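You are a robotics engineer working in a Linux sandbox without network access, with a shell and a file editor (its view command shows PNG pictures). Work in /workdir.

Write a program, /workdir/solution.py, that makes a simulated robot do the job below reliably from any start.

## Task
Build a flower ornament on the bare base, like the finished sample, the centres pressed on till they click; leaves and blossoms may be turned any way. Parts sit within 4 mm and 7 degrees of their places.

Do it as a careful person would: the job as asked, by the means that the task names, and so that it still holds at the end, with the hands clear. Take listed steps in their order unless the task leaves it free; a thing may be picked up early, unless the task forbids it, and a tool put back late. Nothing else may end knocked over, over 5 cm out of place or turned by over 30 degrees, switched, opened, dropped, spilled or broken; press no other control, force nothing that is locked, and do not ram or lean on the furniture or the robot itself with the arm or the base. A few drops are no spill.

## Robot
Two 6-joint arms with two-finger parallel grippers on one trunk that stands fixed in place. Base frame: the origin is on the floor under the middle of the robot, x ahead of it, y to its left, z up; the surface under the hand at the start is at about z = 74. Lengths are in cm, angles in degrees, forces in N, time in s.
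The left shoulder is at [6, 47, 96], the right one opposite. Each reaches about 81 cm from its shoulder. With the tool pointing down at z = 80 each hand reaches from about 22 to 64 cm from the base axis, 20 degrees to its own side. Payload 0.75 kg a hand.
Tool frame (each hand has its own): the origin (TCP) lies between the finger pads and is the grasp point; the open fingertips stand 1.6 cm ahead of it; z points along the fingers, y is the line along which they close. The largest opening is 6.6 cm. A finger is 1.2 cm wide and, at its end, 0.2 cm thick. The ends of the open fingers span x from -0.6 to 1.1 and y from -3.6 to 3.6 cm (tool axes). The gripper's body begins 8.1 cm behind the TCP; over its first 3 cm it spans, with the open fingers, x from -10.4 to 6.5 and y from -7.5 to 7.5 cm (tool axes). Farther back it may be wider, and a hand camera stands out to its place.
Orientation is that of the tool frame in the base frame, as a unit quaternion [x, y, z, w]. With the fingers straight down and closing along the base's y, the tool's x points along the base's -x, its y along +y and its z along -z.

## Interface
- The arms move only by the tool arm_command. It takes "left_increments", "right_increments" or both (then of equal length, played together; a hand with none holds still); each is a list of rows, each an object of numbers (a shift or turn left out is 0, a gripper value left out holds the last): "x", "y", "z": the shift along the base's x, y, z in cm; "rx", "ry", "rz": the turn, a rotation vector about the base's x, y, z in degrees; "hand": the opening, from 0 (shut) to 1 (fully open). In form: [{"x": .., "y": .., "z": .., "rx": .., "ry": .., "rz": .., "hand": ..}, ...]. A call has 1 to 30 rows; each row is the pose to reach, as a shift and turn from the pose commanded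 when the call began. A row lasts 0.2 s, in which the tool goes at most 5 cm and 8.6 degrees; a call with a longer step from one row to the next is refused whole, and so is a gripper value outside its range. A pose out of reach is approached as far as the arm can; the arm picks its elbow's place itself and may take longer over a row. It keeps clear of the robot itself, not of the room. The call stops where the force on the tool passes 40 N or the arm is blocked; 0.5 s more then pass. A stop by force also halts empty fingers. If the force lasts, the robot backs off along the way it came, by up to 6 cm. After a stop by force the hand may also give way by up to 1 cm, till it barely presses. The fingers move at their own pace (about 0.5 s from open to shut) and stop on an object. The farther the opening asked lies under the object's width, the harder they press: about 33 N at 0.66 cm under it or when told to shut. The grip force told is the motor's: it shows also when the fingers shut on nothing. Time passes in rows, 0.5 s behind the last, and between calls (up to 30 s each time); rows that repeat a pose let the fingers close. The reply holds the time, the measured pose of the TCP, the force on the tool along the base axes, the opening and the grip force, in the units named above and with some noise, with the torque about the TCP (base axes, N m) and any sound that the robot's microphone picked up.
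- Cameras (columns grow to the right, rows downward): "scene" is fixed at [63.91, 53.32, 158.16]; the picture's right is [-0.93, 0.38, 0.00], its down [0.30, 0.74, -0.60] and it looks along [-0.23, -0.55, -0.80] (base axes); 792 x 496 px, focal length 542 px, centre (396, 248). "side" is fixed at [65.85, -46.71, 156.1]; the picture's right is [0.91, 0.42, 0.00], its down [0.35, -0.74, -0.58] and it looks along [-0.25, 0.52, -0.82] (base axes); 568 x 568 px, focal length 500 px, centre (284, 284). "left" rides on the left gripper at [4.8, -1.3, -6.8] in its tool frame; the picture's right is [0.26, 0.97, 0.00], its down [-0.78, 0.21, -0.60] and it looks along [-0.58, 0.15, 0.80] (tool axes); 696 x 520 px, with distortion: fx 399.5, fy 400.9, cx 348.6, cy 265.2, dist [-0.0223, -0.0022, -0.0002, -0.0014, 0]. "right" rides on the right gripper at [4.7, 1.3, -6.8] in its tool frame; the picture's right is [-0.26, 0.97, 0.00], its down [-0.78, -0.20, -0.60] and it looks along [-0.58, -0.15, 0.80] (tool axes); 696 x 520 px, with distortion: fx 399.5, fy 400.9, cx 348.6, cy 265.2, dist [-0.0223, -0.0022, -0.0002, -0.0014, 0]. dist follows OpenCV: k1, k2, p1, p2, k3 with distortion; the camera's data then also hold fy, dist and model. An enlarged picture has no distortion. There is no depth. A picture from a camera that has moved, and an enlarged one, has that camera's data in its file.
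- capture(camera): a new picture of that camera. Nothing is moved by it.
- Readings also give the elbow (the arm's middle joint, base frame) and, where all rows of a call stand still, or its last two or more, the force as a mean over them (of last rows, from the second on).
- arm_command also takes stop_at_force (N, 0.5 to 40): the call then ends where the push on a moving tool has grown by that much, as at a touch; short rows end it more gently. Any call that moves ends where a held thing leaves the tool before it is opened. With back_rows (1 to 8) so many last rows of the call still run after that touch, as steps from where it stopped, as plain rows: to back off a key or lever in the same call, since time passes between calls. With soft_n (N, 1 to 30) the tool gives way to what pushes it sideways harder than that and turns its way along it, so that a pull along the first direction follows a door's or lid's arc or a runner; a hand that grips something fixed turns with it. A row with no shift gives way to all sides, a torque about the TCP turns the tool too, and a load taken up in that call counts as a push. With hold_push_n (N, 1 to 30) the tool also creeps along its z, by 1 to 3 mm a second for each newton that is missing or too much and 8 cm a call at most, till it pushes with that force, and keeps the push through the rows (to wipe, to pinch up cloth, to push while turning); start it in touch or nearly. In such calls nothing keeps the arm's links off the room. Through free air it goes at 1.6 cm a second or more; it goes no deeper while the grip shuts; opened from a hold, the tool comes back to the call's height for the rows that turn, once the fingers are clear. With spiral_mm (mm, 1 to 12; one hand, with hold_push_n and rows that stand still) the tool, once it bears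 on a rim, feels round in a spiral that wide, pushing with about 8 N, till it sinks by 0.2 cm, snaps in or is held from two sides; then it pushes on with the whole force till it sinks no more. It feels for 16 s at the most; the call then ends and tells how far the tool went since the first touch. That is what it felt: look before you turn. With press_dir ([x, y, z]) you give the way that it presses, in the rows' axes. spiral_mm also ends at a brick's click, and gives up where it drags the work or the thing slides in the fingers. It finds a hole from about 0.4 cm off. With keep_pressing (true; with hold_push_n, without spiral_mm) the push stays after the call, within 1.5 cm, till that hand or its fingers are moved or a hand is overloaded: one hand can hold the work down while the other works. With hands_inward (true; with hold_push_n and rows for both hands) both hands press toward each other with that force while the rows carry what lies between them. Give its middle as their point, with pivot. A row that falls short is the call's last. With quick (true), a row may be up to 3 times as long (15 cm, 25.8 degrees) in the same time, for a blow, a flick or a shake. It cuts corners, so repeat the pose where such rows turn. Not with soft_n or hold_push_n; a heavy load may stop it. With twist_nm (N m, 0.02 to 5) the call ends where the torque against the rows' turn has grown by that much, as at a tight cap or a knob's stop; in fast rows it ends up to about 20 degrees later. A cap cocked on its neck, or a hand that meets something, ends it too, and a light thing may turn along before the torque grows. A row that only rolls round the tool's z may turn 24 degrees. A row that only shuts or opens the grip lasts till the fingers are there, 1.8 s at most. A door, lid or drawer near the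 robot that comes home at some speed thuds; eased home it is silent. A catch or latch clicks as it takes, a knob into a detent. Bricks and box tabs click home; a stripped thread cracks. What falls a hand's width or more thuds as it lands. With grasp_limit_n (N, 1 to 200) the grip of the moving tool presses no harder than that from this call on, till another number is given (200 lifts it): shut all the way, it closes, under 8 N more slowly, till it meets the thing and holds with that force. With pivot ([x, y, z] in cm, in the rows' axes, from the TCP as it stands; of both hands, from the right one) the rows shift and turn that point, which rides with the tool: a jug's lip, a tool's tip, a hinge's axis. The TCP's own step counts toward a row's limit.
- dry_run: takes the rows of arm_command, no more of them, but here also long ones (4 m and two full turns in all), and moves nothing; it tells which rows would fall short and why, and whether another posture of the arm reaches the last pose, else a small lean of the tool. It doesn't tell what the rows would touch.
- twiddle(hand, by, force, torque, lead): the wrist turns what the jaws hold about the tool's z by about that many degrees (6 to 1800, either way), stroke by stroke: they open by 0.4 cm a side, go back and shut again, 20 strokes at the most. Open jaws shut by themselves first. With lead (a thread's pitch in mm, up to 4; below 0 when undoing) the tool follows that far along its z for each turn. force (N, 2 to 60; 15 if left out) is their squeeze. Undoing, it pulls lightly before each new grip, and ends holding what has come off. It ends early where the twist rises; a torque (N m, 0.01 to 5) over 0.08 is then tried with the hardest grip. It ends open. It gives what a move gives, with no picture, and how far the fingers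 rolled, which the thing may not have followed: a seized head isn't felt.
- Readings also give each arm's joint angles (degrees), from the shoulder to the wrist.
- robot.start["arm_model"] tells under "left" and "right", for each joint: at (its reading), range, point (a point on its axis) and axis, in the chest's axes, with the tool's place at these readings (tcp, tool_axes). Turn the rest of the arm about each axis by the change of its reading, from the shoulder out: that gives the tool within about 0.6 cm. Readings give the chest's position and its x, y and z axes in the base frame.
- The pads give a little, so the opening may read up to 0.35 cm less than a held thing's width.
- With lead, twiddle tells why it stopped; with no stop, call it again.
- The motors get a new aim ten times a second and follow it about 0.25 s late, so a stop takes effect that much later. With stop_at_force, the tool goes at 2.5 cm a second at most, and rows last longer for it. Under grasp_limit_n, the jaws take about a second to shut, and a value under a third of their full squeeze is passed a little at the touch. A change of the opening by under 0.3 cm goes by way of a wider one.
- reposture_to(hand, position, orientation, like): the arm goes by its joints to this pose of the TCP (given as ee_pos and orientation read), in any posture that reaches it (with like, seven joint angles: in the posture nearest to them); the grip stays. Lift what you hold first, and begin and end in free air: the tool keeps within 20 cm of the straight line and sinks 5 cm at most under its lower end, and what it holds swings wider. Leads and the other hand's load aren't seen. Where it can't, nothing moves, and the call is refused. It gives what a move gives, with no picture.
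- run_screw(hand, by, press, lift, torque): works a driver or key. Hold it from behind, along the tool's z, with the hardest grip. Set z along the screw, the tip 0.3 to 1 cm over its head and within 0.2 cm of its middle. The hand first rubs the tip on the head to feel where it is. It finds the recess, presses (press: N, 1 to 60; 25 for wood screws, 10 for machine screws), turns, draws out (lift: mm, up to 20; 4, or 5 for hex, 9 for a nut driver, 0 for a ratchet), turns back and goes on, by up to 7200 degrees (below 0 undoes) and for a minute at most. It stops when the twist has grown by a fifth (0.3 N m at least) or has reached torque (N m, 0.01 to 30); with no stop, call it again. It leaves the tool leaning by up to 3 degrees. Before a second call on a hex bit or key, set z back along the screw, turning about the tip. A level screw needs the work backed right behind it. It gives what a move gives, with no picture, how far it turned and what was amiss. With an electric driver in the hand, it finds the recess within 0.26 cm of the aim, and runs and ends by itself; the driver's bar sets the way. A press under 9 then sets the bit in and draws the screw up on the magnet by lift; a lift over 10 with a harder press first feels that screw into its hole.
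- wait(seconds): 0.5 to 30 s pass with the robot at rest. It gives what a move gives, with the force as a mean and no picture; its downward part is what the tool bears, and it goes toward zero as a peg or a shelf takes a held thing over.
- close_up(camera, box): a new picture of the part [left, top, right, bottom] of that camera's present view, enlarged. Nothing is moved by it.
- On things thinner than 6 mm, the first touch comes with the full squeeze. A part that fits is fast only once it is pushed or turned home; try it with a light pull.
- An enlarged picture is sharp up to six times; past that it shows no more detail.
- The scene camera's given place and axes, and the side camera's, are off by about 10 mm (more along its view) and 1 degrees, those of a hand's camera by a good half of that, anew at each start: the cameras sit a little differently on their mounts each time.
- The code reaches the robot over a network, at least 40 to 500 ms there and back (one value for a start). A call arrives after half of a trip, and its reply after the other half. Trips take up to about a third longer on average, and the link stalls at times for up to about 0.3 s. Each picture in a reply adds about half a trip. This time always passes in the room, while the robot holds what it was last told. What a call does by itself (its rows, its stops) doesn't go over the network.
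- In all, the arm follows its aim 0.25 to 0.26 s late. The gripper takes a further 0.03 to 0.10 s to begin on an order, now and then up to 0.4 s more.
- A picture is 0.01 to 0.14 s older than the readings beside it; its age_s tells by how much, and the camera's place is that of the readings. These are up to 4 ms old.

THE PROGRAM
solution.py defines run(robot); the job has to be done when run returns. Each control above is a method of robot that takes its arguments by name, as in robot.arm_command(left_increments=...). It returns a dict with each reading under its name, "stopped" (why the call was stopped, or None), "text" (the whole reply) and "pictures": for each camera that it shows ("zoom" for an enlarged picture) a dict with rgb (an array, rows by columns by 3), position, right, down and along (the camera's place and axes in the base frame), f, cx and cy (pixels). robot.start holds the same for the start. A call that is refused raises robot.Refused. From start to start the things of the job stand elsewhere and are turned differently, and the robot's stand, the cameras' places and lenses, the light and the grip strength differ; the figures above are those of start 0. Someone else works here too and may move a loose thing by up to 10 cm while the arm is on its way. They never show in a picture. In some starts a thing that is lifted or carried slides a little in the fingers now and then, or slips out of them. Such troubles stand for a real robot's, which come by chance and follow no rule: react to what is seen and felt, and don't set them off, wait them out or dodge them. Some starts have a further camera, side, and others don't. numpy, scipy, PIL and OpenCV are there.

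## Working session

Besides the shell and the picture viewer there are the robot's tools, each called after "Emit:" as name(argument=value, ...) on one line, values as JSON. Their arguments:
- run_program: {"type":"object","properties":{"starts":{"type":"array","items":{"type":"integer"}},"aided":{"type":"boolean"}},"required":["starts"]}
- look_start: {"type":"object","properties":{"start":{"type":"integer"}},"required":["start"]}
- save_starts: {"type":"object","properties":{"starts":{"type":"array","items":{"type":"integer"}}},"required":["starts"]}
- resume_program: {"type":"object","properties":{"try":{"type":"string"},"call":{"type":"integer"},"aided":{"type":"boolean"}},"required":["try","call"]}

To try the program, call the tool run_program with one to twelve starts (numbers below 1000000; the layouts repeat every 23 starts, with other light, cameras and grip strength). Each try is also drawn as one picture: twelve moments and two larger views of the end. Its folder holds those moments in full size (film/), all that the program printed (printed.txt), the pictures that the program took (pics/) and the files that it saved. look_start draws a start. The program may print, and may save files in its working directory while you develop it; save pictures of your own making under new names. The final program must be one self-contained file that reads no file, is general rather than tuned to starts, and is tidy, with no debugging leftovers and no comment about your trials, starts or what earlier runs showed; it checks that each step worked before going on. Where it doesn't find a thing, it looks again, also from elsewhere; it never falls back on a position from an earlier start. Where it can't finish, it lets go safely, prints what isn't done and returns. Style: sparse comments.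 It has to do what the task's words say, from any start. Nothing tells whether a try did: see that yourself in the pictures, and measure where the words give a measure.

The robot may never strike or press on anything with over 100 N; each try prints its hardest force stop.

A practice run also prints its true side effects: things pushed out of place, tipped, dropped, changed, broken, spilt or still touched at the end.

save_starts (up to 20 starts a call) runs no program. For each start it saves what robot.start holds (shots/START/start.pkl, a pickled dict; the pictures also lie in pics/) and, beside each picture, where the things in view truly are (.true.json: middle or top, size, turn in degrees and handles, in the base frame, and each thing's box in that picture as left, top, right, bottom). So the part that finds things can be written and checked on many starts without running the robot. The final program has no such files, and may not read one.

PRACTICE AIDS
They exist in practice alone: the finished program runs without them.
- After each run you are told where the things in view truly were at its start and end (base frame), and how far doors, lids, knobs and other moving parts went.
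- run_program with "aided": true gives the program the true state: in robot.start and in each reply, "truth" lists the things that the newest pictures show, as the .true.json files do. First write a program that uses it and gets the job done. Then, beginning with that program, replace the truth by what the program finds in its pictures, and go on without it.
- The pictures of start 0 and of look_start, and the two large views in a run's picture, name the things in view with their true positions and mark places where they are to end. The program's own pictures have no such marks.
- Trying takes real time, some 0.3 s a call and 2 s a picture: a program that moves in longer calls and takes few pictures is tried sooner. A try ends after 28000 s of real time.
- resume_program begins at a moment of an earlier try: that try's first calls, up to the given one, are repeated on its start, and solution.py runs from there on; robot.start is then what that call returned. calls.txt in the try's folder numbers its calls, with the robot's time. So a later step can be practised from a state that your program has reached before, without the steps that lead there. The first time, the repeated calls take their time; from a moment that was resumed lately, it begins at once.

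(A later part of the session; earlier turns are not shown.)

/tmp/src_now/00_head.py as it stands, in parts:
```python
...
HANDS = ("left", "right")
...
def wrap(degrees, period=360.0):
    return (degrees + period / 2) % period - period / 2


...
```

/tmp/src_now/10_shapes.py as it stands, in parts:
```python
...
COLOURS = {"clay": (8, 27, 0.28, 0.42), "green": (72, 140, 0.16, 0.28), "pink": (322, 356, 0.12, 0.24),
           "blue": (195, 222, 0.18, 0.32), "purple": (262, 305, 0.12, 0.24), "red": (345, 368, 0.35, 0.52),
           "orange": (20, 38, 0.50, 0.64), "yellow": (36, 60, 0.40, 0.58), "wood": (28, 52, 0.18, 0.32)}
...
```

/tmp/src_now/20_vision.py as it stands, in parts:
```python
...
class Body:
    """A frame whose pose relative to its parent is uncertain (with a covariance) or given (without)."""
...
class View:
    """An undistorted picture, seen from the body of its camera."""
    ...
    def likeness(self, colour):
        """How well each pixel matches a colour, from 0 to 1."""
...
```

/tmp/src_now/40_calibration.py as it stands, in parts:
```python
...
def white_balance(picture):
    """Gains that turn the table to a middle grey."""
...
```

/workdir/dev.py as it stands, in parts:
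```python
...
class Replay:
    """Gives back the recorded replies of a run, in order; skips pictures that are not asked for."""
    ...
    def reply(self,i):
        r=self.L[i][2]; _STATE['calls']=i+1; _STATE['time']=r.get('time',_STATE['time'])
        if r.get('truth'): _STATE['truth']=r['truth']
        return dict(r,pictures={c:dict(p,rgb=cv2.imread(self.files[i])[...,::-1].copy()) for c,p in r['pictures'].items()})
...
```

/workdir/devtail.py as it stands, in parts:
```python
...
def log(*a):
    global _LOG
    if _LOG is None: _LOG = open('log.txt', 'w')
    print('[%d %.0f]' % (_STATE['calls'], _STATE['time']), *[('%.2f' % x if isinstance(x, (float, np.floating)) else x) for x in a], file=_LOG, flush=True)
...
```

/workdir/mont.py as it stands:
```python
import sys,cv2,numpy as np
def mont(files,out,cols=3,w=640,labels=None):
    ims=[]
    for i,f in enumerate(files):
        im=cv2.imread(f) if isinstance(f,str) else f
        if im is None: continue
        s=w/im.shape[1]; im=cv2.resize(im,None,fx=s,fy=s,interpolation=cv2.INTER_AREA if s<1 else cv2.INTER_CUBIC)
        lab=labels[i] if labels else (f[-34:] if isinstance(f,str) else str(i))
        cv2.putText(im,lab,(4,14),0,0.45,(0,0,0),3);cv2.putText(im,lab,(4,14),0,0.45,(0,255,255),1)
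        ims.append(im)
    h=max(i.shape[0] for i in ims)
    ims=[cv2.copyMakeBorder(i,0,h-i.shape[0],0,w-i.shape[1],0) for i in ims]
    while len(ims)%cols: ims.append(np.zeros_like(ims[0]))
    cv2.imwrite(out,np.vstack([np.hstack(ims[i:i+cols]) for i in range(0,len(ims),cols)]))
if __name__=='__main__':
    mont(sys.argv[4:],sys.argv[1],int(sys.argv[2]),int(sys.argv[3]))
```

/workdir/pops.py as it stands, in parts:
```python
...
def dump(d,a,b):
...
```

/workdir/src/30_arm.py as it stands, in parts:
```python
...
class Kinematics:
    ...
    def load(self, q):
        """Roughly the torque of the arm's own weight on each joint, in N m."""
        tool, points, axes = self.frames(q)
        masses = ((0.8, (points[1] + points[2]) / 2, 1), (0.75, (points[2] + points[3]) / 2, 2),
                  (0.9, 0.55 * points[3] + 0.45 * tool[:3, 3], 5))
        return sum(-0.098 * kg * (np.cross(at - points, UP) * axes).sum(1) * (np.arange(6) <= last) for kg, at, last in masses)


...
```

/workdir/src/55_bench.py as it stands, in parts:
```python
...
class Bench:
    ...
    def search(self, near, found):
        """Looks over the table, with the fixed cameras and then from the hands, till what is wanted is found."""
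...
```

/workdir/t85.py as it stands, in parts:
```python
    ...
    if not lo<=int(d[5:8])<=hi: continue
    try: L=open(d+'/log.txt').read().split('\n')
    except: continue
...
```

```bash
cd /workdir && cat src/20_vision.py
```

```text
# ---------------------------------------------------------------- outline fitting

def doubt(shift, angle, about=(0, 0, 0)):
    """Covariance of a pose in its own axes, from deviations in cm and in degrees about a point."""
    root = np.diag(np.r_[np.broadcast_to(shift, 3), np.radians(np.broadcast_to(angle, 3))])
    root[:3, 3:] = np.cross(about, root[3:, 3:]).T
    return root @ root.T


def difference(A, B):
    D = inverse(A) @ B
    return np.r_[D[:3, 3], rotvec(D[:3, :3])]


class Body:
    """A frame whose pose relative to its parent is uncertain (with a covariance) or given (without)."""

    def __init__(self, local, covariance=None, parent=None, shape=None, colour=None):
        self.local, self.prior = np.array(local), np.array(local)
        self.parent, self.shape, self.colour = parent, shape, colour
        self.covariance = self.spread = covariance

    @property
    def origin(self):
        return self

    @property
    def T(self):
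        return self.local if self.parent is None else self.parent.T @ self.local

    def chain(self):
        return [self] + (self.parent.chain() if self.parent else [])

    def assume(self, local, covariance):
        self.local, self.prior, self.covariance = np.array(local), np.array(local), covariance


class Twin(Body):
    """A held part as one view saw it: the same place in the hand, wherever the hand has gone since."""
    origin = None
    local = property(lambda self: self.origin.local)
    covariance = property(lambda self: self.origin.covariance)

    def __init__(self, part):
        self.origin, self.parent, self.shape, self.colour = part, part.parent, part.shape, part.colour


class View:
    """An undistorted picture, seen from the body of its camera."""

    def __init__(self, picture, camera, gain, blockers=()):
        self.camera, self.blockers = camera, list(blockers)
        self.f, self.centre = picture["f"], np.array([picture["cx"], picture["cy"]], float)
        self.picture, self.gain, self.cache = picture, np.float32(gain / 255), {}
        self.size = np.array(picture["rgb"].shape[1::-1])

    def balanced(self, burnt):
        """Without the colour cast, which glare has lost already; burnt: so has each channel that is at its limit."""
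        raw = self.picture["rgb"].astype(np.float32)
        glare = np.maximum(ramp(raw.min(2, keepdims=True), 200, 250), burnt * ramp(raw, 246, 254))
        return cv2.GaussianBlur(raw * (self.gain + (self.gain.max() - self.gain) * glare), (0, 0), 0.8)

    @property
    def rgb(self):
        if "rgb" not in self.cache:
            self.cache["rgb"] = self.balanced(False)
        return self.cache["rgb"]

    @property
    def hsv(self):
        """Hue, saturation and value, each for both readings of the burnt channels."""
        if "hsv" not in self.cache:
            self.cache["hsv"] = np.stack([cv2.split(cv2.cvtColor(rgb, cv2.COLOR_RGB2HSV)) for rgb in (self.rgb, self.balanced(True))], 1)
        return self.cache["hsv"]

    @property
    def feature(self):
        """Brightness and two colour contrasts, in which edges are sought."""
        if "feature" not in self.cache:
            r, g, b = cv2.split(np.sqrt(self.rgb + 0.02))
            self.cache["feature"] = cv2.merge([(r + g + b) / 3, 1.3 * (r - g), 0.9 * (g - b)])
        return self.cache["feature"]

    def project(self, points):
        local = apply(inverse(self.camera.T), points)
        depth = local[..., 2]
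        return self.centre + self.f * local[..., :2] / np.maximum(depth, 0.1)[..., None], depth

    def rays(self, uv):
        xy = (np.asarray(uv, float) - self.centre) / self.f
        return np.concatenate([xy, np.ones_like(xy[..., :1])], -1) @ self.camera.T[:3, :3].T

    def on_plane(self, uv, height):
        origin, rays = self.camera.T[:3, 3], self.rays(uv)
        return origin + rays * ((height - origin[2]) / np.minimum(rays[..., 2], -1e-3))[..., None]

    def inside(self, uv, margin=0):
        return np.all((uv >= margin) & (uv <= self.size - 1 - margin), -1)

    def likeness(self, colour):
        """How well each pixel matches a colour, from 0 to 1."""
        if colour not in self.cache:
            h, s, v = self.hsv
            if colour == "white":
                m = ramp(s, 0.34, 0.22) * ramp(v, 0.25, 0.45)
            elif colour == "dark":
                m = ramp(v, 0.9, 0.1)
            elif colour == "glare":
                light = self.picture["rgb"].max(2).astype(np.float32)
                m = ramp(light[None] / max(190, cv2.blur(light, (5, 5)).max()), 0.85, 0.93)
            else:
                low, high, dull, vivid = COLOURS[colour]
                off = np.abs(wrap(h - (low + high) / 2)) - (high - low) / 2
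                m = ramp(off, 8 + 30 * ramp(v, 0.3, 0.15) * (colour == "green"), 0) * ramp(s, dull, vivid) * ramp(s * v, 0.02, 0.05)
            self.cache[colour] = m.max(0).astype(np.float32)
        return self.cache[colour]

    def edges(self, shrink):
        """Edge strength across eight directions, in a picture made smaller."""
        if shrink not in self.cache:
            small = cv2.resize(self.feature, None, fx=1 / shrink, fy=1 / shrink, interpolation=cv2.INTER_AREA)
            gx, gy = (cv2.Sobel(small, cv2.CV_32F, *d) / 4 for d in ((1, 0), (0, 1)))
            total = np.sqrt((gx * gx + gy * gy).sum(2))
            maps = []
            for a in np.arange(8) * np.pi / 8:
                across = np.linalg.norm(gx * np.float32(np.cos(a)) + gy * np.float32(np.sin(a)), axis=2)
                maps.append(cv2.GaussianBlur((across / (total + 1e-6)) ** 6 * total / (total + 0.05), (0, 0), 0.8))
            self.cache[shrink] = np.array(maps)
        return self.cache[shrink]


def ramp(x, zero, one):
    return np.clip((x - zero) / (one - zero), 0, 1)


def pick_pixels(image, uv):
    uv = uv.astype(np.float32)
    return cv2.remap(image, uv[..., 0], uv[..., 1], cv2.INTER_LINEAR, borderMode=cv2.BORDER_REPLICATE)


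class Patch:
    """The picture of one convex piece of a body."""

    def __init__(self, view, points):
        uv, depth = view.project(points)
        front = depth > 0.8
        self.seen = front.sum() > 2
        if not self.seen:
            return
        uv, depth, points = uv[front], depth[front], points[front]
        order = cv2.convexHull(uv.astype(np.float32), returnPoints=False)[:, 0]
        self.uv, self.depth, self.points = uv[order], depth[order], points[order]
        self.side = np.roll(self.uv, -1, 0) - self.uv
        self.length = np.linalg.norm(self.side, axis=1) + 1e-9
        self.normal = np.column_stack([self.side[:, 1], -self.side[:, 0]]) / self.length[:, None]
        self.offset = (self.normal * self.uv).sum(1)
        self.seen = len(order) > 2 and bool(np.all(self.uv.max(0) > -200) and np.all(self.uv.min(0) < view.size + 200))

    def distance(self, uv):
        return (uv @ self.normal.T - self.offset).max(1)

    def border(self, step):
        ends = np.cumsum(self.length)
        along = np.arange(step / 2, min(ends[-1], 4000 * step), step)
        i = np.searchsorted(ends, along)
        j = (i + 1) % len(ends)
        t = 1 - (ends[i] - along) / self.length[i]
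        w = t / self.depth[j] / (t / self.depth[j] + (1 - t) / self.depth[i])
        points = self.points[i] + w[:, None] * (self.points[j] - self.points[i])
        return points, self.uv[i] + t[:, None] * self.side[i], self.normal[i]


def patches(view, body):
    T = body.T
    return [p for p in (Patch(view, apply(T, piece)) for piece in body.shape.pieces) if p.seen]


def hidden(view, body, points):
    """Which of these points lie behind another body."""
    covered, origin = np.zeros(len(points), bool), view.camera.T[:3, 3]
    far = np.linalg.norm(points - origin, axis=1)
    rays = (points - origin) / far[:, None]
    others = [(other.T, other.shape) for other in view.blockers if body is None or other.origin is not body.origin]
    middles = np.reshape([T[:3, :3] @ shape.middle + T[:3, 3] for T, shape in others], (-1, 3)) - origin
    depth = middles @ rays.T
    apart = (middles ** 2).sum(1)[:, None] - depth ** 2 + (depth - np.clip(depth, 0, far)) ** 2
    close = apart < (np.array([shape.radius for _, shape in others])[:, None] + 0.5) ** 2
    for k in np.flatnonzero(close.any(1)):
        (T, shape), near = others[k], np.flatnonzero(close[k])
        eye, along = apply(inverse(T), origin), rays[near] @ T[:3, :3]
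        for faces in shape.faces:
            slope = along @ faces[:, :3].T
            at = (shape.halo - faces[:, :3] @ eye - faces[:, 3]) / np.where(np.abs(slope) < 1e-9, 1e-9, slope)
            enter, leave = np.where(slope < -1e-9, at, 0).max(1), np.where(slope < -1e-9, np.inf, at).min(1)
            covered[near] |= (enter < leave) & (enter < far[near]) & (leave > 1)
    return covered


def outline(view, body, step=5.0, margin=4):
    """Visible border samples of a body: points, pixels, outward normals, and whether they rim a hole."""
    own, T = patches(view, body), body.T
    eye = apply(inverse(T), view.camera.T[:3, 3])
    holes = [Patch(view, apply(T, rim)) for rim in body.shape.holes if unit(eye - rim.mean(0))[2] > 0.12]
    found = [np.zeros((0, 8))]
    for p in own + [h for h in holes if h.seen]:
        is_hole = p not in own
        points, uv, normal = p.border(step / 2 if is_hole else step)
        keep = view.inside(uv, margin) & ((points - T[:3, 3]) @ T[:3, 2] > body.shape.exact_from)
        for other in own:
            if other is not p and not is_hole:
                keep &= other.distance(uv + normal) > 0
        found.append(np.column_stack([points, uv, normal, np.full(len(uv), is_hole)])[keep])
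    found = np.vstack(found)
    found = found[~hidden(view, body, found[:, :3])]
    return found[:, :3], found[:, 3:5], found[:, 5:7], found[:, 7] > 0


def seek_edges(view, body, uv, normal, is_hole, reach):
    """The offset along each normal of the edge that best fits the body's colour, and its quality."""
    stride = max(1.0, reach / 12)
    n = int(np.ceil(reach / stride)) + 3
    s = np.arange(-n, n + 1) * stride
    line = uv[:, None] + s[None, :, None] * normal[:, None]
    feature, like = pick_pixels(view.feature, line), pick_pixels(view.likeness(body.colour), line)
    change = feature[:, 2:] - feature[:, :-2]
    strength = np.linalg.norm(change, axis=2)
    g = strength[:, 2:-2]
    inner, outer = (like[:, :-6] + like[:, 1:-5]) / 2, (like[:, 6:] + like[:, 5:-1]) / 2
    if body.colour == "white":
        fits = (0.25 + 0.75 * inner) * np.where(change[:, 2:-2, 0] < 0, 1.0, 0.6)
    elif body.colour == "dark":
        fits = np.where(change[:, 2:-2, 0] > 0, 1.0, 0.1)
    else:
        fits = (0.06 + 0.94 * inner) * (1 - 0.7 * outer)
    fits[is_hole] = ((0.3 + 0.7 * outer) * np.where(change[:, 2:-2, 0] > 0, 1.0, 0.3))[is_hole]
    peak = (g >= strength[:, 1:-3]) & (g >= strength[:, 3:-1]) & view.inside(line[:, 3:-3], 2)
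    quality = fits * peak * ramp(g, 0.008, 0.04) * (0.6 + 0.4 * ramp(g, 0.04, 0.25))
    best = np.argmax(quality * np.exp(-0.7 * (s[3:-3] / reach) ** 2), 1)
    row = np.arange(len(uv))
    before, at, after = (strength[row, best + k] for k in (1, 2, 3))
    fraction = np.clip(0.5 * (after - before) / np.maximum(2 * at - before - after, 1e-6), -0.5, 0.5)
    return s[best + 3] + fraction * stride, quality[row, best]


def leverage(free, body, points, slope):
    """How the points of a body move along their slopes when each free body moves."""
    J = np.zeros((len(points), 6 * len(free)))
    for b in body.chain():
        if b.origin in free:
            T, k = b.T, 6 * free.index(b.origin)
            J[:, k:k + 6] = np.hstack([slope @ T[:3, :3], np.cross(points - T[:3, 3], slope) @ T[:3, :3]])
    return J


def adjust(matches):
    """Moves the free bodies so that matched points land on their edges."""
    ends = [b for m in matches for b in (m["body"], m["view"].camera)]
    free = list(dict.fromkeys(b.origin for end in ends for b in end.chain() if b.covariance is not None))
    for _ in range(3):
        H, g = np.zeros((6 * len(free),) * 2), np.zeros(6 * len(free))
        for i, b in enumerate(free):
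            k, J = slice(6 * i, 6 * i + 6), np.eye(6)
            J[:3, :3] = b.prior[:3, :3].T @ b.local[:3, :3]
            pull = J.T @ np.linalg.inv(b.covariance)
            H[k, k] += pull @ J
            g[k] += pull @ difference(b.prior, b.local)
        for m in matches:
            view, points, normal = m["view"], apply(m["body"].T, m["points"]), m["normal"]
            uv, depth = view.project(points)
            error = ((uv - m["target"]) * normal).sum(1)
            slope = np.column_stack([view.f * normal, -((uv - view.centre) * normal).sum(1)])
            slope = slope @ view.camera.T[:3, :3].T / depth[:, None]
            J = leverage(free, m["body"], points, slope) - leverage(free, view.camera, points, slope)
            w = m["weight"] / (1 + (error / m["scale"]) ** 2) ** 2
            H += J.T @ (J * w[:, None])
            g += J.T @ (w * error)
        spread = np.linalg.inv(H)
        step = -spread @ g
        for i, b in enumerate(free):
            k = slice(6 * i, 6 * i + 6)
            b.local, b.spread = b.local @ pose(step[k][:3], turn(step[k][3:])), spread[k, k]


def fit(pairs, slack=(0.4, 0.25, 0.15, 0.08, 0.05), earlier=()):
    """Fits the bodies to their pictures together, and gives the matches; slack is how far each pass seeks, in cm."""
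    for far in slack:
        matches = []
        for view, body in pairs:
            points, uv, normal, is_hole = outline(view, body)
            if len(uv) < 4:
                continue
            px = view.f / view.project(points)[1]
            rough = np.where(is_hole, 0.012, body.shape.rough)
            reach = float(np.clip(np.median(px) * max(far, 2 * body.shape.rough), 2.5, 60))
            offset, quality = seek_edges(view, body, uv, normal, is_hole, reach)
            noise = np.hypot(0.5, rough * px)
            share = np.minimum(1, np.where(is_hole, 10.0, 5.0) / (0.6 * px))
            matches.append(dict(view=view, body=body, points=apply(inverse(body.T), points), normal=normal,
                                target=uv + offset[:, None] * normal, weight=quality * share / noise ** 2,
                                scale=np.maximum(2.2 * noise, 0.9 * far * px)))
        if matches:
            adjust(matches + list(earlier))
    return matches


def agreement(view, body, around=None):
    """The share of the visible outline (or of that around a point) that lies on a fitting edge, and its length in cm."""
    found = outline(view, body, 3.0)
    points, uv, normal, is_hole = found if around is None else (a[np.linalg.norm(found[0] - around, axis=1) < 3.4] for a in found)
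    if len(uv) < 6:
        return 0.0, 0.0
    px = view.f / view.project(points)[1]
    near = np.hypot(1.3, 2.2 * body.shape.rough * px)
    offset, quality = seek_edges(view, body, uv, normal, is_hole, max(2.5, 1.5 * float(np.median(near))))
    hit, length = (np.abs(offset) < near) * ramp(quality, 0.08, 0.35), np.where(is_hole, 1.5, 3.0) / px
    if body.colour in COLOURS:
        length *= 1 - 0.6 * (1 - hit) * pick_pixels(view.likeness("glare"), (uv - 2 * normal)[None])[0]
    return float(np.average(hit, weights=length)), float(length.sum())


def scan(view, body, radius, yaws=(0,)):
    """Seeks the body within radius cm of its place, at these turns, and moves it to the best match."""
    start = body.local.copy()
    px = view.f / max(2.0, np.median(view.project(apply(body.T, body.shape.cloud))[1]))
    shrink = int(np.clip(round(px * body.shape.grain), 1, 12))
    edges = view.edges(shrink)
    height, width = edges.shape[1:]
    like = cv2.resize(view.likeness(body.colour), (width, height), interpolation=cv2.INTER_AREA)
    n = int(min(radius * px / shrink + 2, 90))
    stack = np.pad(np.concatenate([edges, like[None]]), ((0, 0), (n + 4,) * 2, (n + 4,) * 2))
    windows = np.lib.stride_tricks.sliding_window_view(stack, (2 * n + 1, 2 * n + 1), (1, 2))
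    dy, dx = np.mgrid[-n:n + 1, -n:n + 1]
    penalty = 0.12 * (dx * dx + dy * dy) / n ** 2
    best = (-1.0, None)
    for yaw in yaws:
        body.local = start @ pose(R=yawed(yaw))
        points, uv, normal, is_hole = outline(view, body, 2.0 * shrink, 0)
        if len(uv) < 8:
            continue
        bins = np.round(np.arctan2(normal[:, 1], normal[:, 0]) / (np.pi / 8)).astype(int) % 8
        chosen = np.arange(0, len(uv), 1 + len(uv) // 100)
        rim, score = chosen[~is_hole[chosen]], 0.0
        terms = [(rim, 8, -2.0, 0.3)] if body.colour == "white" else [(rim, 8, -2.0, 0.7), (rim, 8, 2.0, -0.45)]
        for i, layer, out, weight in [(chosen, bins[chosen], 0.0, 1.0)] + terms:
            x, y = np.clip(np.round((uv[i] + 0.5) / shrink + 3.5 + out * normal[i]).astype(int), 0, (width + 7, height + 7)).T
            score = score + weight * windows[layer, y, x].sum(0)
        score = score / len(chosen) - penalty
        k = np.unravel_index(np.argmax(score), score.shape)
        if score[k] > best[0]:
            match = dict(view=view, body=body, points=apply(inverse(body.T), points), normal=normal,
                         target=uv + shrink * np.array([dx[k], dy[k]]), scale=1e4,
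                         weight=np.full(len(uv), 30.0 / len(uv) / shrink ** 2))
            best = (float(score[k]), yaw, match)
    body.local = start
    if best[1] is not None:
        body.local, body.prior = start @ pose(R=yawed(best[1])), body.prior @ pose(R=yawed(best[1]))
        adjust([best[2]])
    return best[0]
```

```bash
cd /workdir && python3 mont.py o.png 3 600 runs/036_start136/dbg/0498_*hold.jpg runs/036_start136/dbg/0500_*hold.jpg runs/036_start136/dbg/0521_*hold.jpg runs/036_start131/dbg/0496_*hold.jpg runs/036_start131/dbg/0498_*hold.jpg runs/036_start145/dbg/0447_*hold.jpg; grep -n -A8 "^COLOURS" src/10_shapes.py; grep -n -A14 "def white_balance" src/*.py; cat dev.py | head -90
```

```text
122:COLOURS = {"clay": (8, 27, 0.28, 0.42), "green": (72, 140, 0.16, 0.28), "pink": (322, 356, 0.12, 0.24),
123-           "blue": (195, 222, 0.18, 0.32), "purple": (262, 305, 0.12, 0.24), "red": (345, 368, 0.35, 0.52),
124-           "orange": (20, 38, 0.50, 0.64), "yellow": (36, 60, 0.40, 0.58), "wood": (28, 52, 0.18, 0.32)}
125-
126-BASE_TOP, FOOT, PEG_TOP = 3.0, 0.9, 4.2
127-COLLAR, SHOULDER, BLOSSOM_HEIGHT = 4.86, 1.89, 1.04
128-# as on the sample: the hole in the base, the stem's length and the blossom's colour; the peg and its heart
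129-FLOWERS = [((3.5, 2.3), 9.6, "white"), ((-10.5, 2.3), 11.6, "pink"), ((10.5, 2.7), 13.6, "purple"), ((-3.5, 2.7), 15.6, "blue")]
130-HEARTS = [((-7.0, -2.27), "red"), ((7.0, -2.27), "orange")]
src/40_calibration.py:51:def white_balance(picture):
src/40_calibration.py-52-    """Gains that turn the table to a middle grey."""
src/40_calibration.py-53-    view = View(picture, Body(camera_pose(picture)), np.ones(3))
src/40_calibration.py-54-    spots = np.array([(x, y, TABLE) for x in np.arange(22, 68, 0.7) for y in np.arange(-30, 30, 0.7)])
src/40_calibration.py-55-    uv, depth = view.project(spots)
src/40_calibration.py-56-    uv = uv[view.inside(uv, 2) & (depth > 1)].astype(int)
src/40_calibration.py-57-    colours = cv2.blur(view.rgb, (3, 3))[uv[:, 1], uv[:, 0]] + 0.004 if len(uv) > 200 else view.rgb[::8, ::8].reshape(-1, 3) + 0.004
src/40_calibration.py-58-    colours = colours[colours.mean(1) > 0.6 * np.percentile(colours.mean(1), 50)]
src/40_calibration.py-59-    tint = np.log(colours / colours.mean(1, keepdims=True))
src/40_calibration.py-60-    for keep in (70, 60):
src/40_calibration.py-61-        off = np.linalg.norm(tint - np.median(tint, 0), axis=1)
src/40_calibration.py-62-        near = off <= np.percentile(off, keep)
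src/40_calibration.py-63-        colours, tint = colours[near], tint[near]
src/40_calibration.py-64-    return 0.5 / np.median(colours.mean(1)) / np.exp(np.median(tint, 0))
src/40_calibration.py-65-
import glob,json,pickle,sys,os
exec(''.join(open(f).read() for f in sorted(glob.glob('/workdir/src/*.py'))))
if 'run' not in globals(): run=None
exec(open('/workdir/devtail.py').read())
_LOG=sys.stdout
from mont import mont
def truth(s):
    T={}
    for k in (s%23,s%23+23):
      for f in glob.glob(f'/workdir/shots/{k}/pics/*.true.json'):
        for t in json.load(open(f))['things']: T[(t['name'],tuple(t['centre']))]=t
    return list(T.values())
def tbase(s):
    t=[t for t in truth(s) if 'base' in t['name']][0]; return pose(t['centre'][:2]+[74],yawed(t['yaw']))
def u8(im): return np.clip(im*255,0,255).astype(np.uint8)[...,::-1].copy()
def records(d):
    f=open(d+'/rec.pkl','rb'); S=pickle.load(f); L=[]
    while True:
        try: L.append(pickle.load(f))
        except Exception: return S,L
class Replay:
    """Gives back the recorded replies of a run, in order; skips pictures that are not asked for."""
    class Refused(Exception): pass
    def __init__(self,d):
        self.d=d; self.start,self.L=records(d); self.i=0
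        F=sorted(glob.glob(d+'/pics/*_zoom.png'),key=lambda f:int(os.path.basename(f).split('_')[0]))
        self.files=dict(zip([i for i,l in enumerate(self.L) if l[0]=='close_up'],F))
    def reply(self,i):
        r=self.L[i][2]; _STATE['calls']=i+1; _STATE['time']=r.get('time',_STATE['time'])
        if r.get('truth'): _STATE['truth']=r['truth']
        return dict(r,pictures={c:dict(p,rgb=cv2.imread(self.files[i])[...,::-1].copy()) for c,p in r['pictures'].items()})
    def __getattr__(self,name):
        def call(**kw):
            while self.L[self.i][0]!=name or self.L[self.i][1].get('camera')!=kw.get('camera'):
                assert self.L[self.i][0]=='close_up',(self.i,self.L[self.i][0],name)
                self.i+=1
            self.i+=1
            return self.reply(self.i-1)
        return call
class Mock:
    class Refused(Exception): pass
    def __init__(self,s): self.start=pickle.load(open(f'/workdir/shots/{s}/start.pkl','rb'))
def plot(series,w=620,h=400,title=''):
    im=np.full((h,w,3),255,np.uint8); Y=np.concatenate([np.ravel(s) for s in series]); lo,hi=Y.min()-1e-6,Y.max()+1e-6; cols=[(0,0,0),(0,0,220),(0,160,0),(220,0,0),(0,180,220),(200,0,200),(180,180,0),(120,120,120)]
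    st=10**np.floor(np.log10((hi-lo)/2))
    for g in np.arange(np.ceil(lo/st)*st,hi,st):
        y=int(h-10-(g-lo)/(hi-lo)*(h-30)); cv2.line(im,(0,y),(w,y),(225,225,225)); cv2.putText(im,'%g'%round(g,4),(2,y),0,.35,(0,0,0))
    for s,c in zip(series,cols):
        p=np.column_stack([np.linspace(30,w-5,len(s)),h-10-(np.array(s)-lo)/(hi-lo)*(h-30)]).astype(np.int32); cv2.polylines(im,[p],False,c,1,cv2.LINE_AA)
        for u in p: cv2.circle(im,tuple(u.tolist()),2,c,-1)
    cv2.putText(im,title,(60,14),0,.5,(0,0,0)); return im
def quiet():
    global _LOG,show
    _LOG=open('/dev/null','w'); show=lambda *a:None
class Stop(BaseException): pass
def upto(d,n):
    """Replays a run of the same code up to a call; gives the bench and the job."""
    R=Replay('runs/'+d); reply=R.reply
    def limited(i):
        if i>=n: raise Stop
        return reply(i)
    R.reply=limited
    global _LOG,show
    keep=_LOG,show; quiet()
    b=Bench(R); j=None
    try: b.survey(); j=Job(b); j.build()
    except Stop: pass
    _LOG,show=keep
    return b,j
def why(room,q,working=False):
    tool=room.arm.kin.forward(q); local=apply(inverse(tool),room.balls[:,:3]); out=np.maximum(np.abs(local-room.middle)-room.half,0)
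    g=np.sqrt((out*out).sum(2))-room.balls[:,3]-room.pad[:,None]; i,k=np.unravel_index(np.argmin(g),g.shape)
    fl=room.over(apply(tool,room.corners)).reshape(-1,8).min(1)-room.pad
    return 'clear %.2f box %d gap %.2f ball %s floor box %d %.2f'%(room.clearance(q,working),i,g.min(),room.balls[k].round(1),8+np.argmin(fl[8:]),fl[8:].min())
```

View /workdir/o.png

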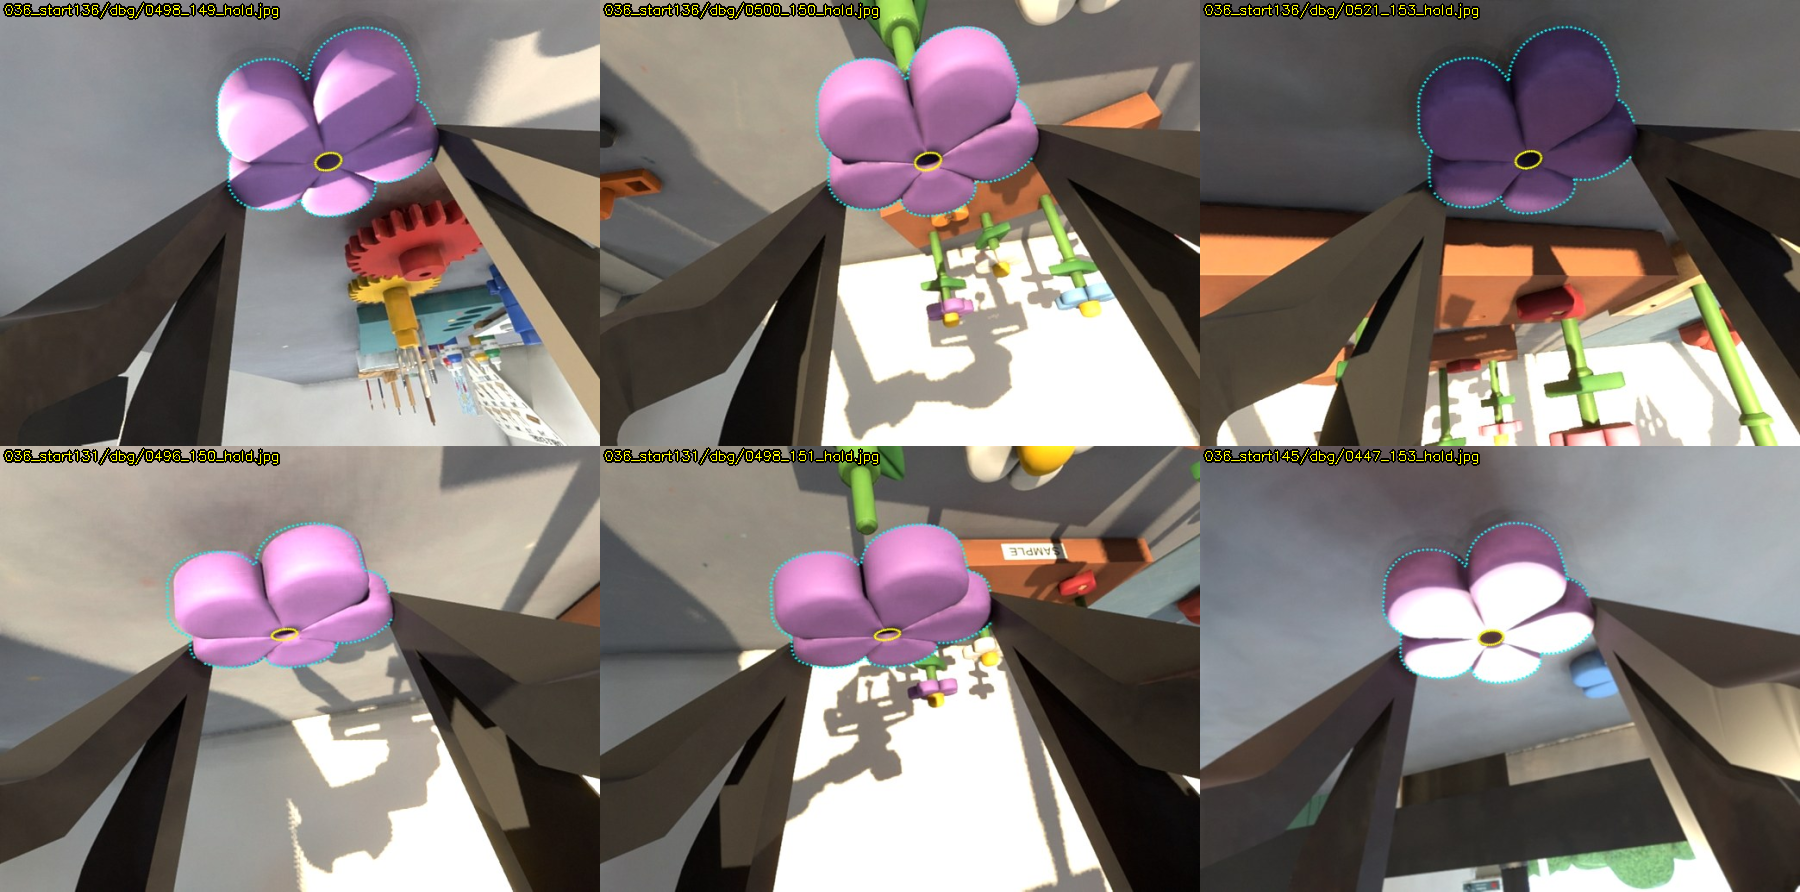

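```bash
cd /workdir && sed -n '/^def show/,/^def \|^class /p' devtail.py | head -30; cat > t89.py <<'EOF'
# hue and saturation of held parts, as the program sees them
from dev import *
import re
out=[]
for d in sorted(glob.glob('runs/0*'))[int(sys.argv[1])::2]:
    if d[5:8]<'028' or not os.path.exists(d+'/log.txt') or not glob.glob(d+'/pics/*_zoom.png'): continue
    try: R=Replay(d)
    except Exception as e: continue
    gain={h:white_balance(R.start['pictures'][h]) for h in HANDS}; cur=None
    for l in open(d+'/log.txt'):
        m=re.search(r'MOVE the (\S+) (?:cm )?(\w+) \[.*?\] \S+ (\w+)',l)
        if m: cur=m.groups()
        m=re.match(r'\[(\d+) \d+\]   hold .*\[(\S+?)[ \]][^\[]*$',l)
        if m and cur and cur[1]!='stem':
            n=int(m[1]); f=glob.glob(d+'/dbg/%04d_*hold.jpg'%n)
            if not f or n-1 not in R.files: continue
            p=R.reply(n-1)['pictures']['zoom']; im=cv2.imread(f[0]).astype(int); raw=cv2.resize(p['rgb'][...,::-1],im.shape[1::-1]).astype(int)
            dots=(im[...,0]-im[...,2]>70)&(im[...,1]-im[...,2]>70)&(np.abs(im-raw).sum(2)>90)&(np.abs(im[...,0]-im[...,1])<25)
            pts=np.argwhere(dots)[:,::-1]
            if len(pts)<30: continue
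            mask=np.zeros(im.shape[:2],np.uint8); cv2.fillConvexPoly(mask,cv2.convexHull(pts.astype(np.int32)),1); mask=cv2.erode(cv2.resize(mask,p['rgb'].shape[1::-1]),np.ones((25,25)))>0
            if mask.sum()<100: continue
            v=View(p,Body(np.eye(4)),gain[cur[2]]); h,s,val=[a[0][mask] for a in v.hsv]
            mid=np.mean(COLOURS.get(cur[0],(0,0))[:2]); h=mid+wrap(h-mid); ok=s>0.1
            out.append((d[5:],n,cur[0],cur[1],*np.percentile(h[ok] if ok.sum()>20 else h,(20,50,80)),*np.percentile(s,(20,50,80)),np.median(val),v.likeness(cur[0])[mask].mean(),float(m[2]),gain[cur[2]][0]/gain[cur[2]][2]))
pickle.dump(out,open('hue%s.pkl'%sys.argv[1],'wb'))
EOF
(python3 t89.py 0 &) ; python3 t89.py 1; sleep 8; python3 - <<'EOF'
import pickle,numpy as np
o=pickle.load(open('/workdir/hue0.pkl','rb'))+pickle.load(open('/workdir/hue1.pkl','rb'))
np.set_printoptions(precision=2,suppress=True,linewidth=200)
print(len(o),len({r[0] for r in o}))
for c in sorted({r[2] for r in o}):
    A=np.array([r[4:] for r in o if r[2]==c]); P=(0,1,5,50,95,99,100)
    print(c,len(A),'hue med',np.percentile(A[:,1],P).round(),'sat',np.percentile(A[:,4],P),'like',np.percentile(A[:,7],P[:4]),'share',np.percentile(A[:,8],P[:4]))
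for r in sorted(o,key=lambda r:r[12])[:70]:
    if not(r[0]=='036_start136' and r[1]>530): print(*r[:4],np.array(r[4:]))
EOF
```

```text
def show(tag, view, bodies):
    import os
    os.makedirs('dbg', exist_ok=True)
    _STATE['pic'] += 1
    cv2.imwrite('dbg/%04d_%03d_%s.jpg' % (_STATE['calls'], _STATE['pic'], tag), draw(view, bodies), [1, 88])
class Recorder:
979 32
blue 55 hue med [204. 204. 205. 210. 214. 215. 215.] sat [0.36 0.36 0.38 0.45 0.53 0.57 0.6 ] like [0.63 0.64 0.79 0.99] share [0.1  0.45 0.83 0.97]
green 271 hue med [ 87.  93. 102. 118. 129. 135. 139.] sat [0.23 0.31 0.37 0.46 0.53 0.54 0.56] like [0.29 0.69 0.86 0.94] share [0.62 0.77 0.82 0.93]
orange 68 hue med [22. 22. 23. 24. 29. 31. 32.] sat [0.18 0.37 0.54 0.71 0.76 0.79 0.79] like [0.38 0.42 0.49 0.95] share [0.62 0.63 0.67 0.95]
pink 56 hue med [320. 324. 334. 345. 354. 357. 359.] sat [0.25 0.26 0.33 0.44 0.52 0.55 0.56] like [0.66 0.66 0.73 0.99] share [0.84 0.84 0.86 0.97]
purple 98 hue med [265. 268. 271. 279. 310. 311. 317.] sat [0.03 0.25 0.31 0.38 0.41 0.43 0.43] like [0.07 0.26 0.33 0.99] share [0.05 0.24 0.27 0.96]
red 84 hue med [354. 354. 354. 358. 362. 363. 365.] sat [0.54 0.56 0.61 0.67 0.73 0.75 0.75] like [0.62 0.77 0.9  1.  ] share [0.67 0.71 0.9  0.96]
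white 70 hue med [-151. -149. -146.   39.   46.   48.   49.] sat [0.   0.02 0.04 0.08 0.19 0.24 0.25] like [0.31 0.35 0.64 0.88] share [0.19 0.43 0.61 0.83]
yellow 277 hue med [ 32.  35.  38.  43.  67. 117. 206.] sat [0.07 0.13 0.33 0.79 0.85 0.87 0.88] like [0.03 0.16 0.32 1.  ] share [0.7  0.72 0.83 0.98]
035_start122 206 white blossom [43.24 44.59 46.31  0.05  0.12  0.14  0.7   0.86  0.19  1.08]
036_start136 523 purple blossom [309.42 310.85 318.19   0.33   0.34   0.35   0.71   0.27   0.26   1.06]
036_start145 447 purple blossom [307.34 316.66 322.71   0.     0.03   0.34   1.19   0.07   0.26   0.86]
036_start136 500 purple blossom [308.03 309.81 317.87   0.33   0.34   0.35   0.65   0.36   0.29   1.06]
036_start131 498 purple blossom [307.01 310.05 314.6    0.33   0.34   0.35   0.64   0.38   0.3    0.93]
035_start124 665 purple blossom [304.96 306.39 311.39   0.33   0.34   0.34   0.57   0.67   0.44   0.86]
036_start131 496 purple blossom [303.36 306.37 314.14   0.32   0.33   0.34   0.84   0.59   0.45   0.93]
035_start115 206 white blossom [23.95 28.21 35.45  0.04  0.06  0.09  0.49  0.63  0.54  0.85]
036_start131 521 purple blossom [305.37 307.31 312.4    0.33   0.34   0.35   0.67   0.59   0.55   0.93]
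034_start4 251 white blossom [29.93 37.17 41.46  0.03  0.07  0.12  0.28  0.31  0.59  0.94]
036_start145 157 white blossom [37.77 40.01 41.85  0.05  0.12  0.17  0.47  0.82  0.59  0.86]
036_start131 102 orange heart [25.04 25.46 27.49  0.71  0.79  0.8   1.12  0.91  0.62  0.93]
035_start116 107 green leaf [121.47 126.52 129.86   0.4    0.42   0.44   0.21   0.97   0.62   0.92]
034_start4 248 white blossom [37.38 38.49 41.32  0.21  0.25  0.27  1.42  0.74  0.63  0.94]
035_start124 663 purple blossom [282.17 295.46 302.03   0.3    0.33   0.35   0.46   0.92   0.64   0.86]
036_start132 124 orange heart [26.42 27.42 31.41  0.49  0.67  0.71  0.87  0.67  0.64  1.11]
035_start119 108 white blossom [38.05 39.89 42.61  0.05  0.08  0.08  0.41  0.65  0.65  1.01]
036_start144 149 white blossom [-153.28 -150.97 -148.67    0.06    0.07    0.09    0.33    0.37    0.65    0.82]
035_start117 85 orange heart [22.31 24.51 26.16  0.51  0.6   0.78  0.74  0.58  0.66  0.91]
036_start135 194 white blossom [34.69 39.38 42.55  0.03  0.07  0.09  0.47  0.81  0.66  0.97]
034_start22 170 orange heart [21.77 30.23 38.75  0.32  0.48  0.78  0.54  0.47  0.67  0.76]
035_start124 88 orange heart [22.6  27.09 31.56  0.44  0.56  0.83  1.07  0.56  0.67  0.86]
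036_start145 57 red heart [361.3  364.67 375.97   0.24   0.54   0.7    0.71   0.62   0.67   0.86]
035_start123 179 white blossom [35.7  38.87 41.53  0.07  0.09  0.1   0.44  0.75  0.68  0.97]
035_start125 187 white blossom [37.95 39.42 40.91  0.01  0.05  0.08  0.39  0.64  0.68  0.93]
036_start136 498 purple blossom [275.01 284.54 308.37   0.29   0.37   0.39   0.59   0.81   0.68   1.06]
033_start99 110 white blossom [42.96 44.91 46.99  0.06  0.1   0.11  0.46  0.75  0.68  1.05]
036_start132 216 white blossom [35.2  39.74 43.94  0.03  0.06  0.15  0.89  0.86  0.68  1.11]
036_start135 196 white blossom [38.63 40.4  42.09  0.02  0.05  0.07  0.42  0.76  0.68  0.97]
036_start134 182 white blossom [-149.1  -146.77 -143.53    0.03    0.05    0.08    0.4     0.69    0.7     0.98]
036_start144 640 yellow centre [ 65.03  87.82 122.18   0.09   0.11   0.31   0.67   0.08   0.7    0.82]
036_start132 246 yellow centre [42.56 43.04 43.49  0.77  0.79  0.79  0.28  0.99  0.7   0.86]
036_start145 637 yellow centre [54.97 66.49 69.12  0.13  0.2   0.43  1.07  0.16  0.7   0.95]
035_start121 84 orange heart [20.49 21.99 23.41  0.52  0.62  0.79  0.44  0.61  0.71  0.8 ]
035_start125 91 orange heart [21.85 23.8  37.36  0.28  0.52  0.74  0.49  0.43  0.72  0.93]
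036_start144 527 yellow centre [ 66.69  90.18 116.55   0.08   0.1    0.27   0.68   0.03   0.72   0.82]
034_start21 177 red heart [356.95 357.72 362.25   0.38   0.65   0.67   0.26   0.8    0.72   0.84]
035_start116 185 white blossom [28.5  36.94 40.14  0.03  0.06  0.09  0.47  0.87  0.72  1.02]
036_start137 213 white blossom [35.59 39.17 41.45  0.06  0.08  0.09  0.47  0.88  0.72  0.88]
036_start145 159 white blossom [37.67 42.11 44.98  0.03  0.05  0.06  0.51  0.77  0.72  0.86]
036_start129 174 white blossom [37.38 39.16 40.97  0.04  0.08  0.1   0.55  0.9   0.73  0.93]
035_start119 106 white blossom [23.93 34.59 39.16  0.06  0.08  0.09  0.45  0.79  0.74  1.01]
035_start121 764 blue blossom [209.38 211.76 214.23   0.26   0.37   0.49   0.71   0.8    0.74   0.8 ]
035_start120 257 yellow centre [53.61 69.55 85.34  0.1   0.23  0.5   1.18  0.25  0.74  0.85]
035_start149 213 white blossom [33.49 38.71 42.81  0.06  0.08  0.09  0.47  0.86  0.74  0.99]
034_start11 165 orange heart [22.6  25.56 31.53  0.42  0.62  0.8   0.85  0.57  0.75  0.87]
036_start130 493 green leaf [118.12 120.05 123.88   0.25   0.39   0.42   0.17   0.87   0.75   0.98]
035_start115 208 white blossom [-143.01   33.16   37.75    0.      0.03    0.06    0.49    0.7     0.76    0.85]
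035_start115 236 yellow centre [50.32 67.23 87.44  0.13  0.31  0.6   0.58  0.35  0.76  0.85]
036_start144 231 white blossom [ 4.3  11.15 14.92  0.02  0.05  0.08  0.38  0.61  0.76  0.82]
035_start118 525 green leaf [115.01 118.24 120.4    0.32   0.43   0.45   0.19   1.     0.76   1.  ]
033_start111 176 white blossom [-147.59 -145.7    30.33    0.02    0.05    0.06    0.51    0.91    0.77    0.95]
035_start115 86 orange heart [23.97 28.55 37.59  0.3   0.62  0.73  0.54  0.5   0.77  0.85]
```

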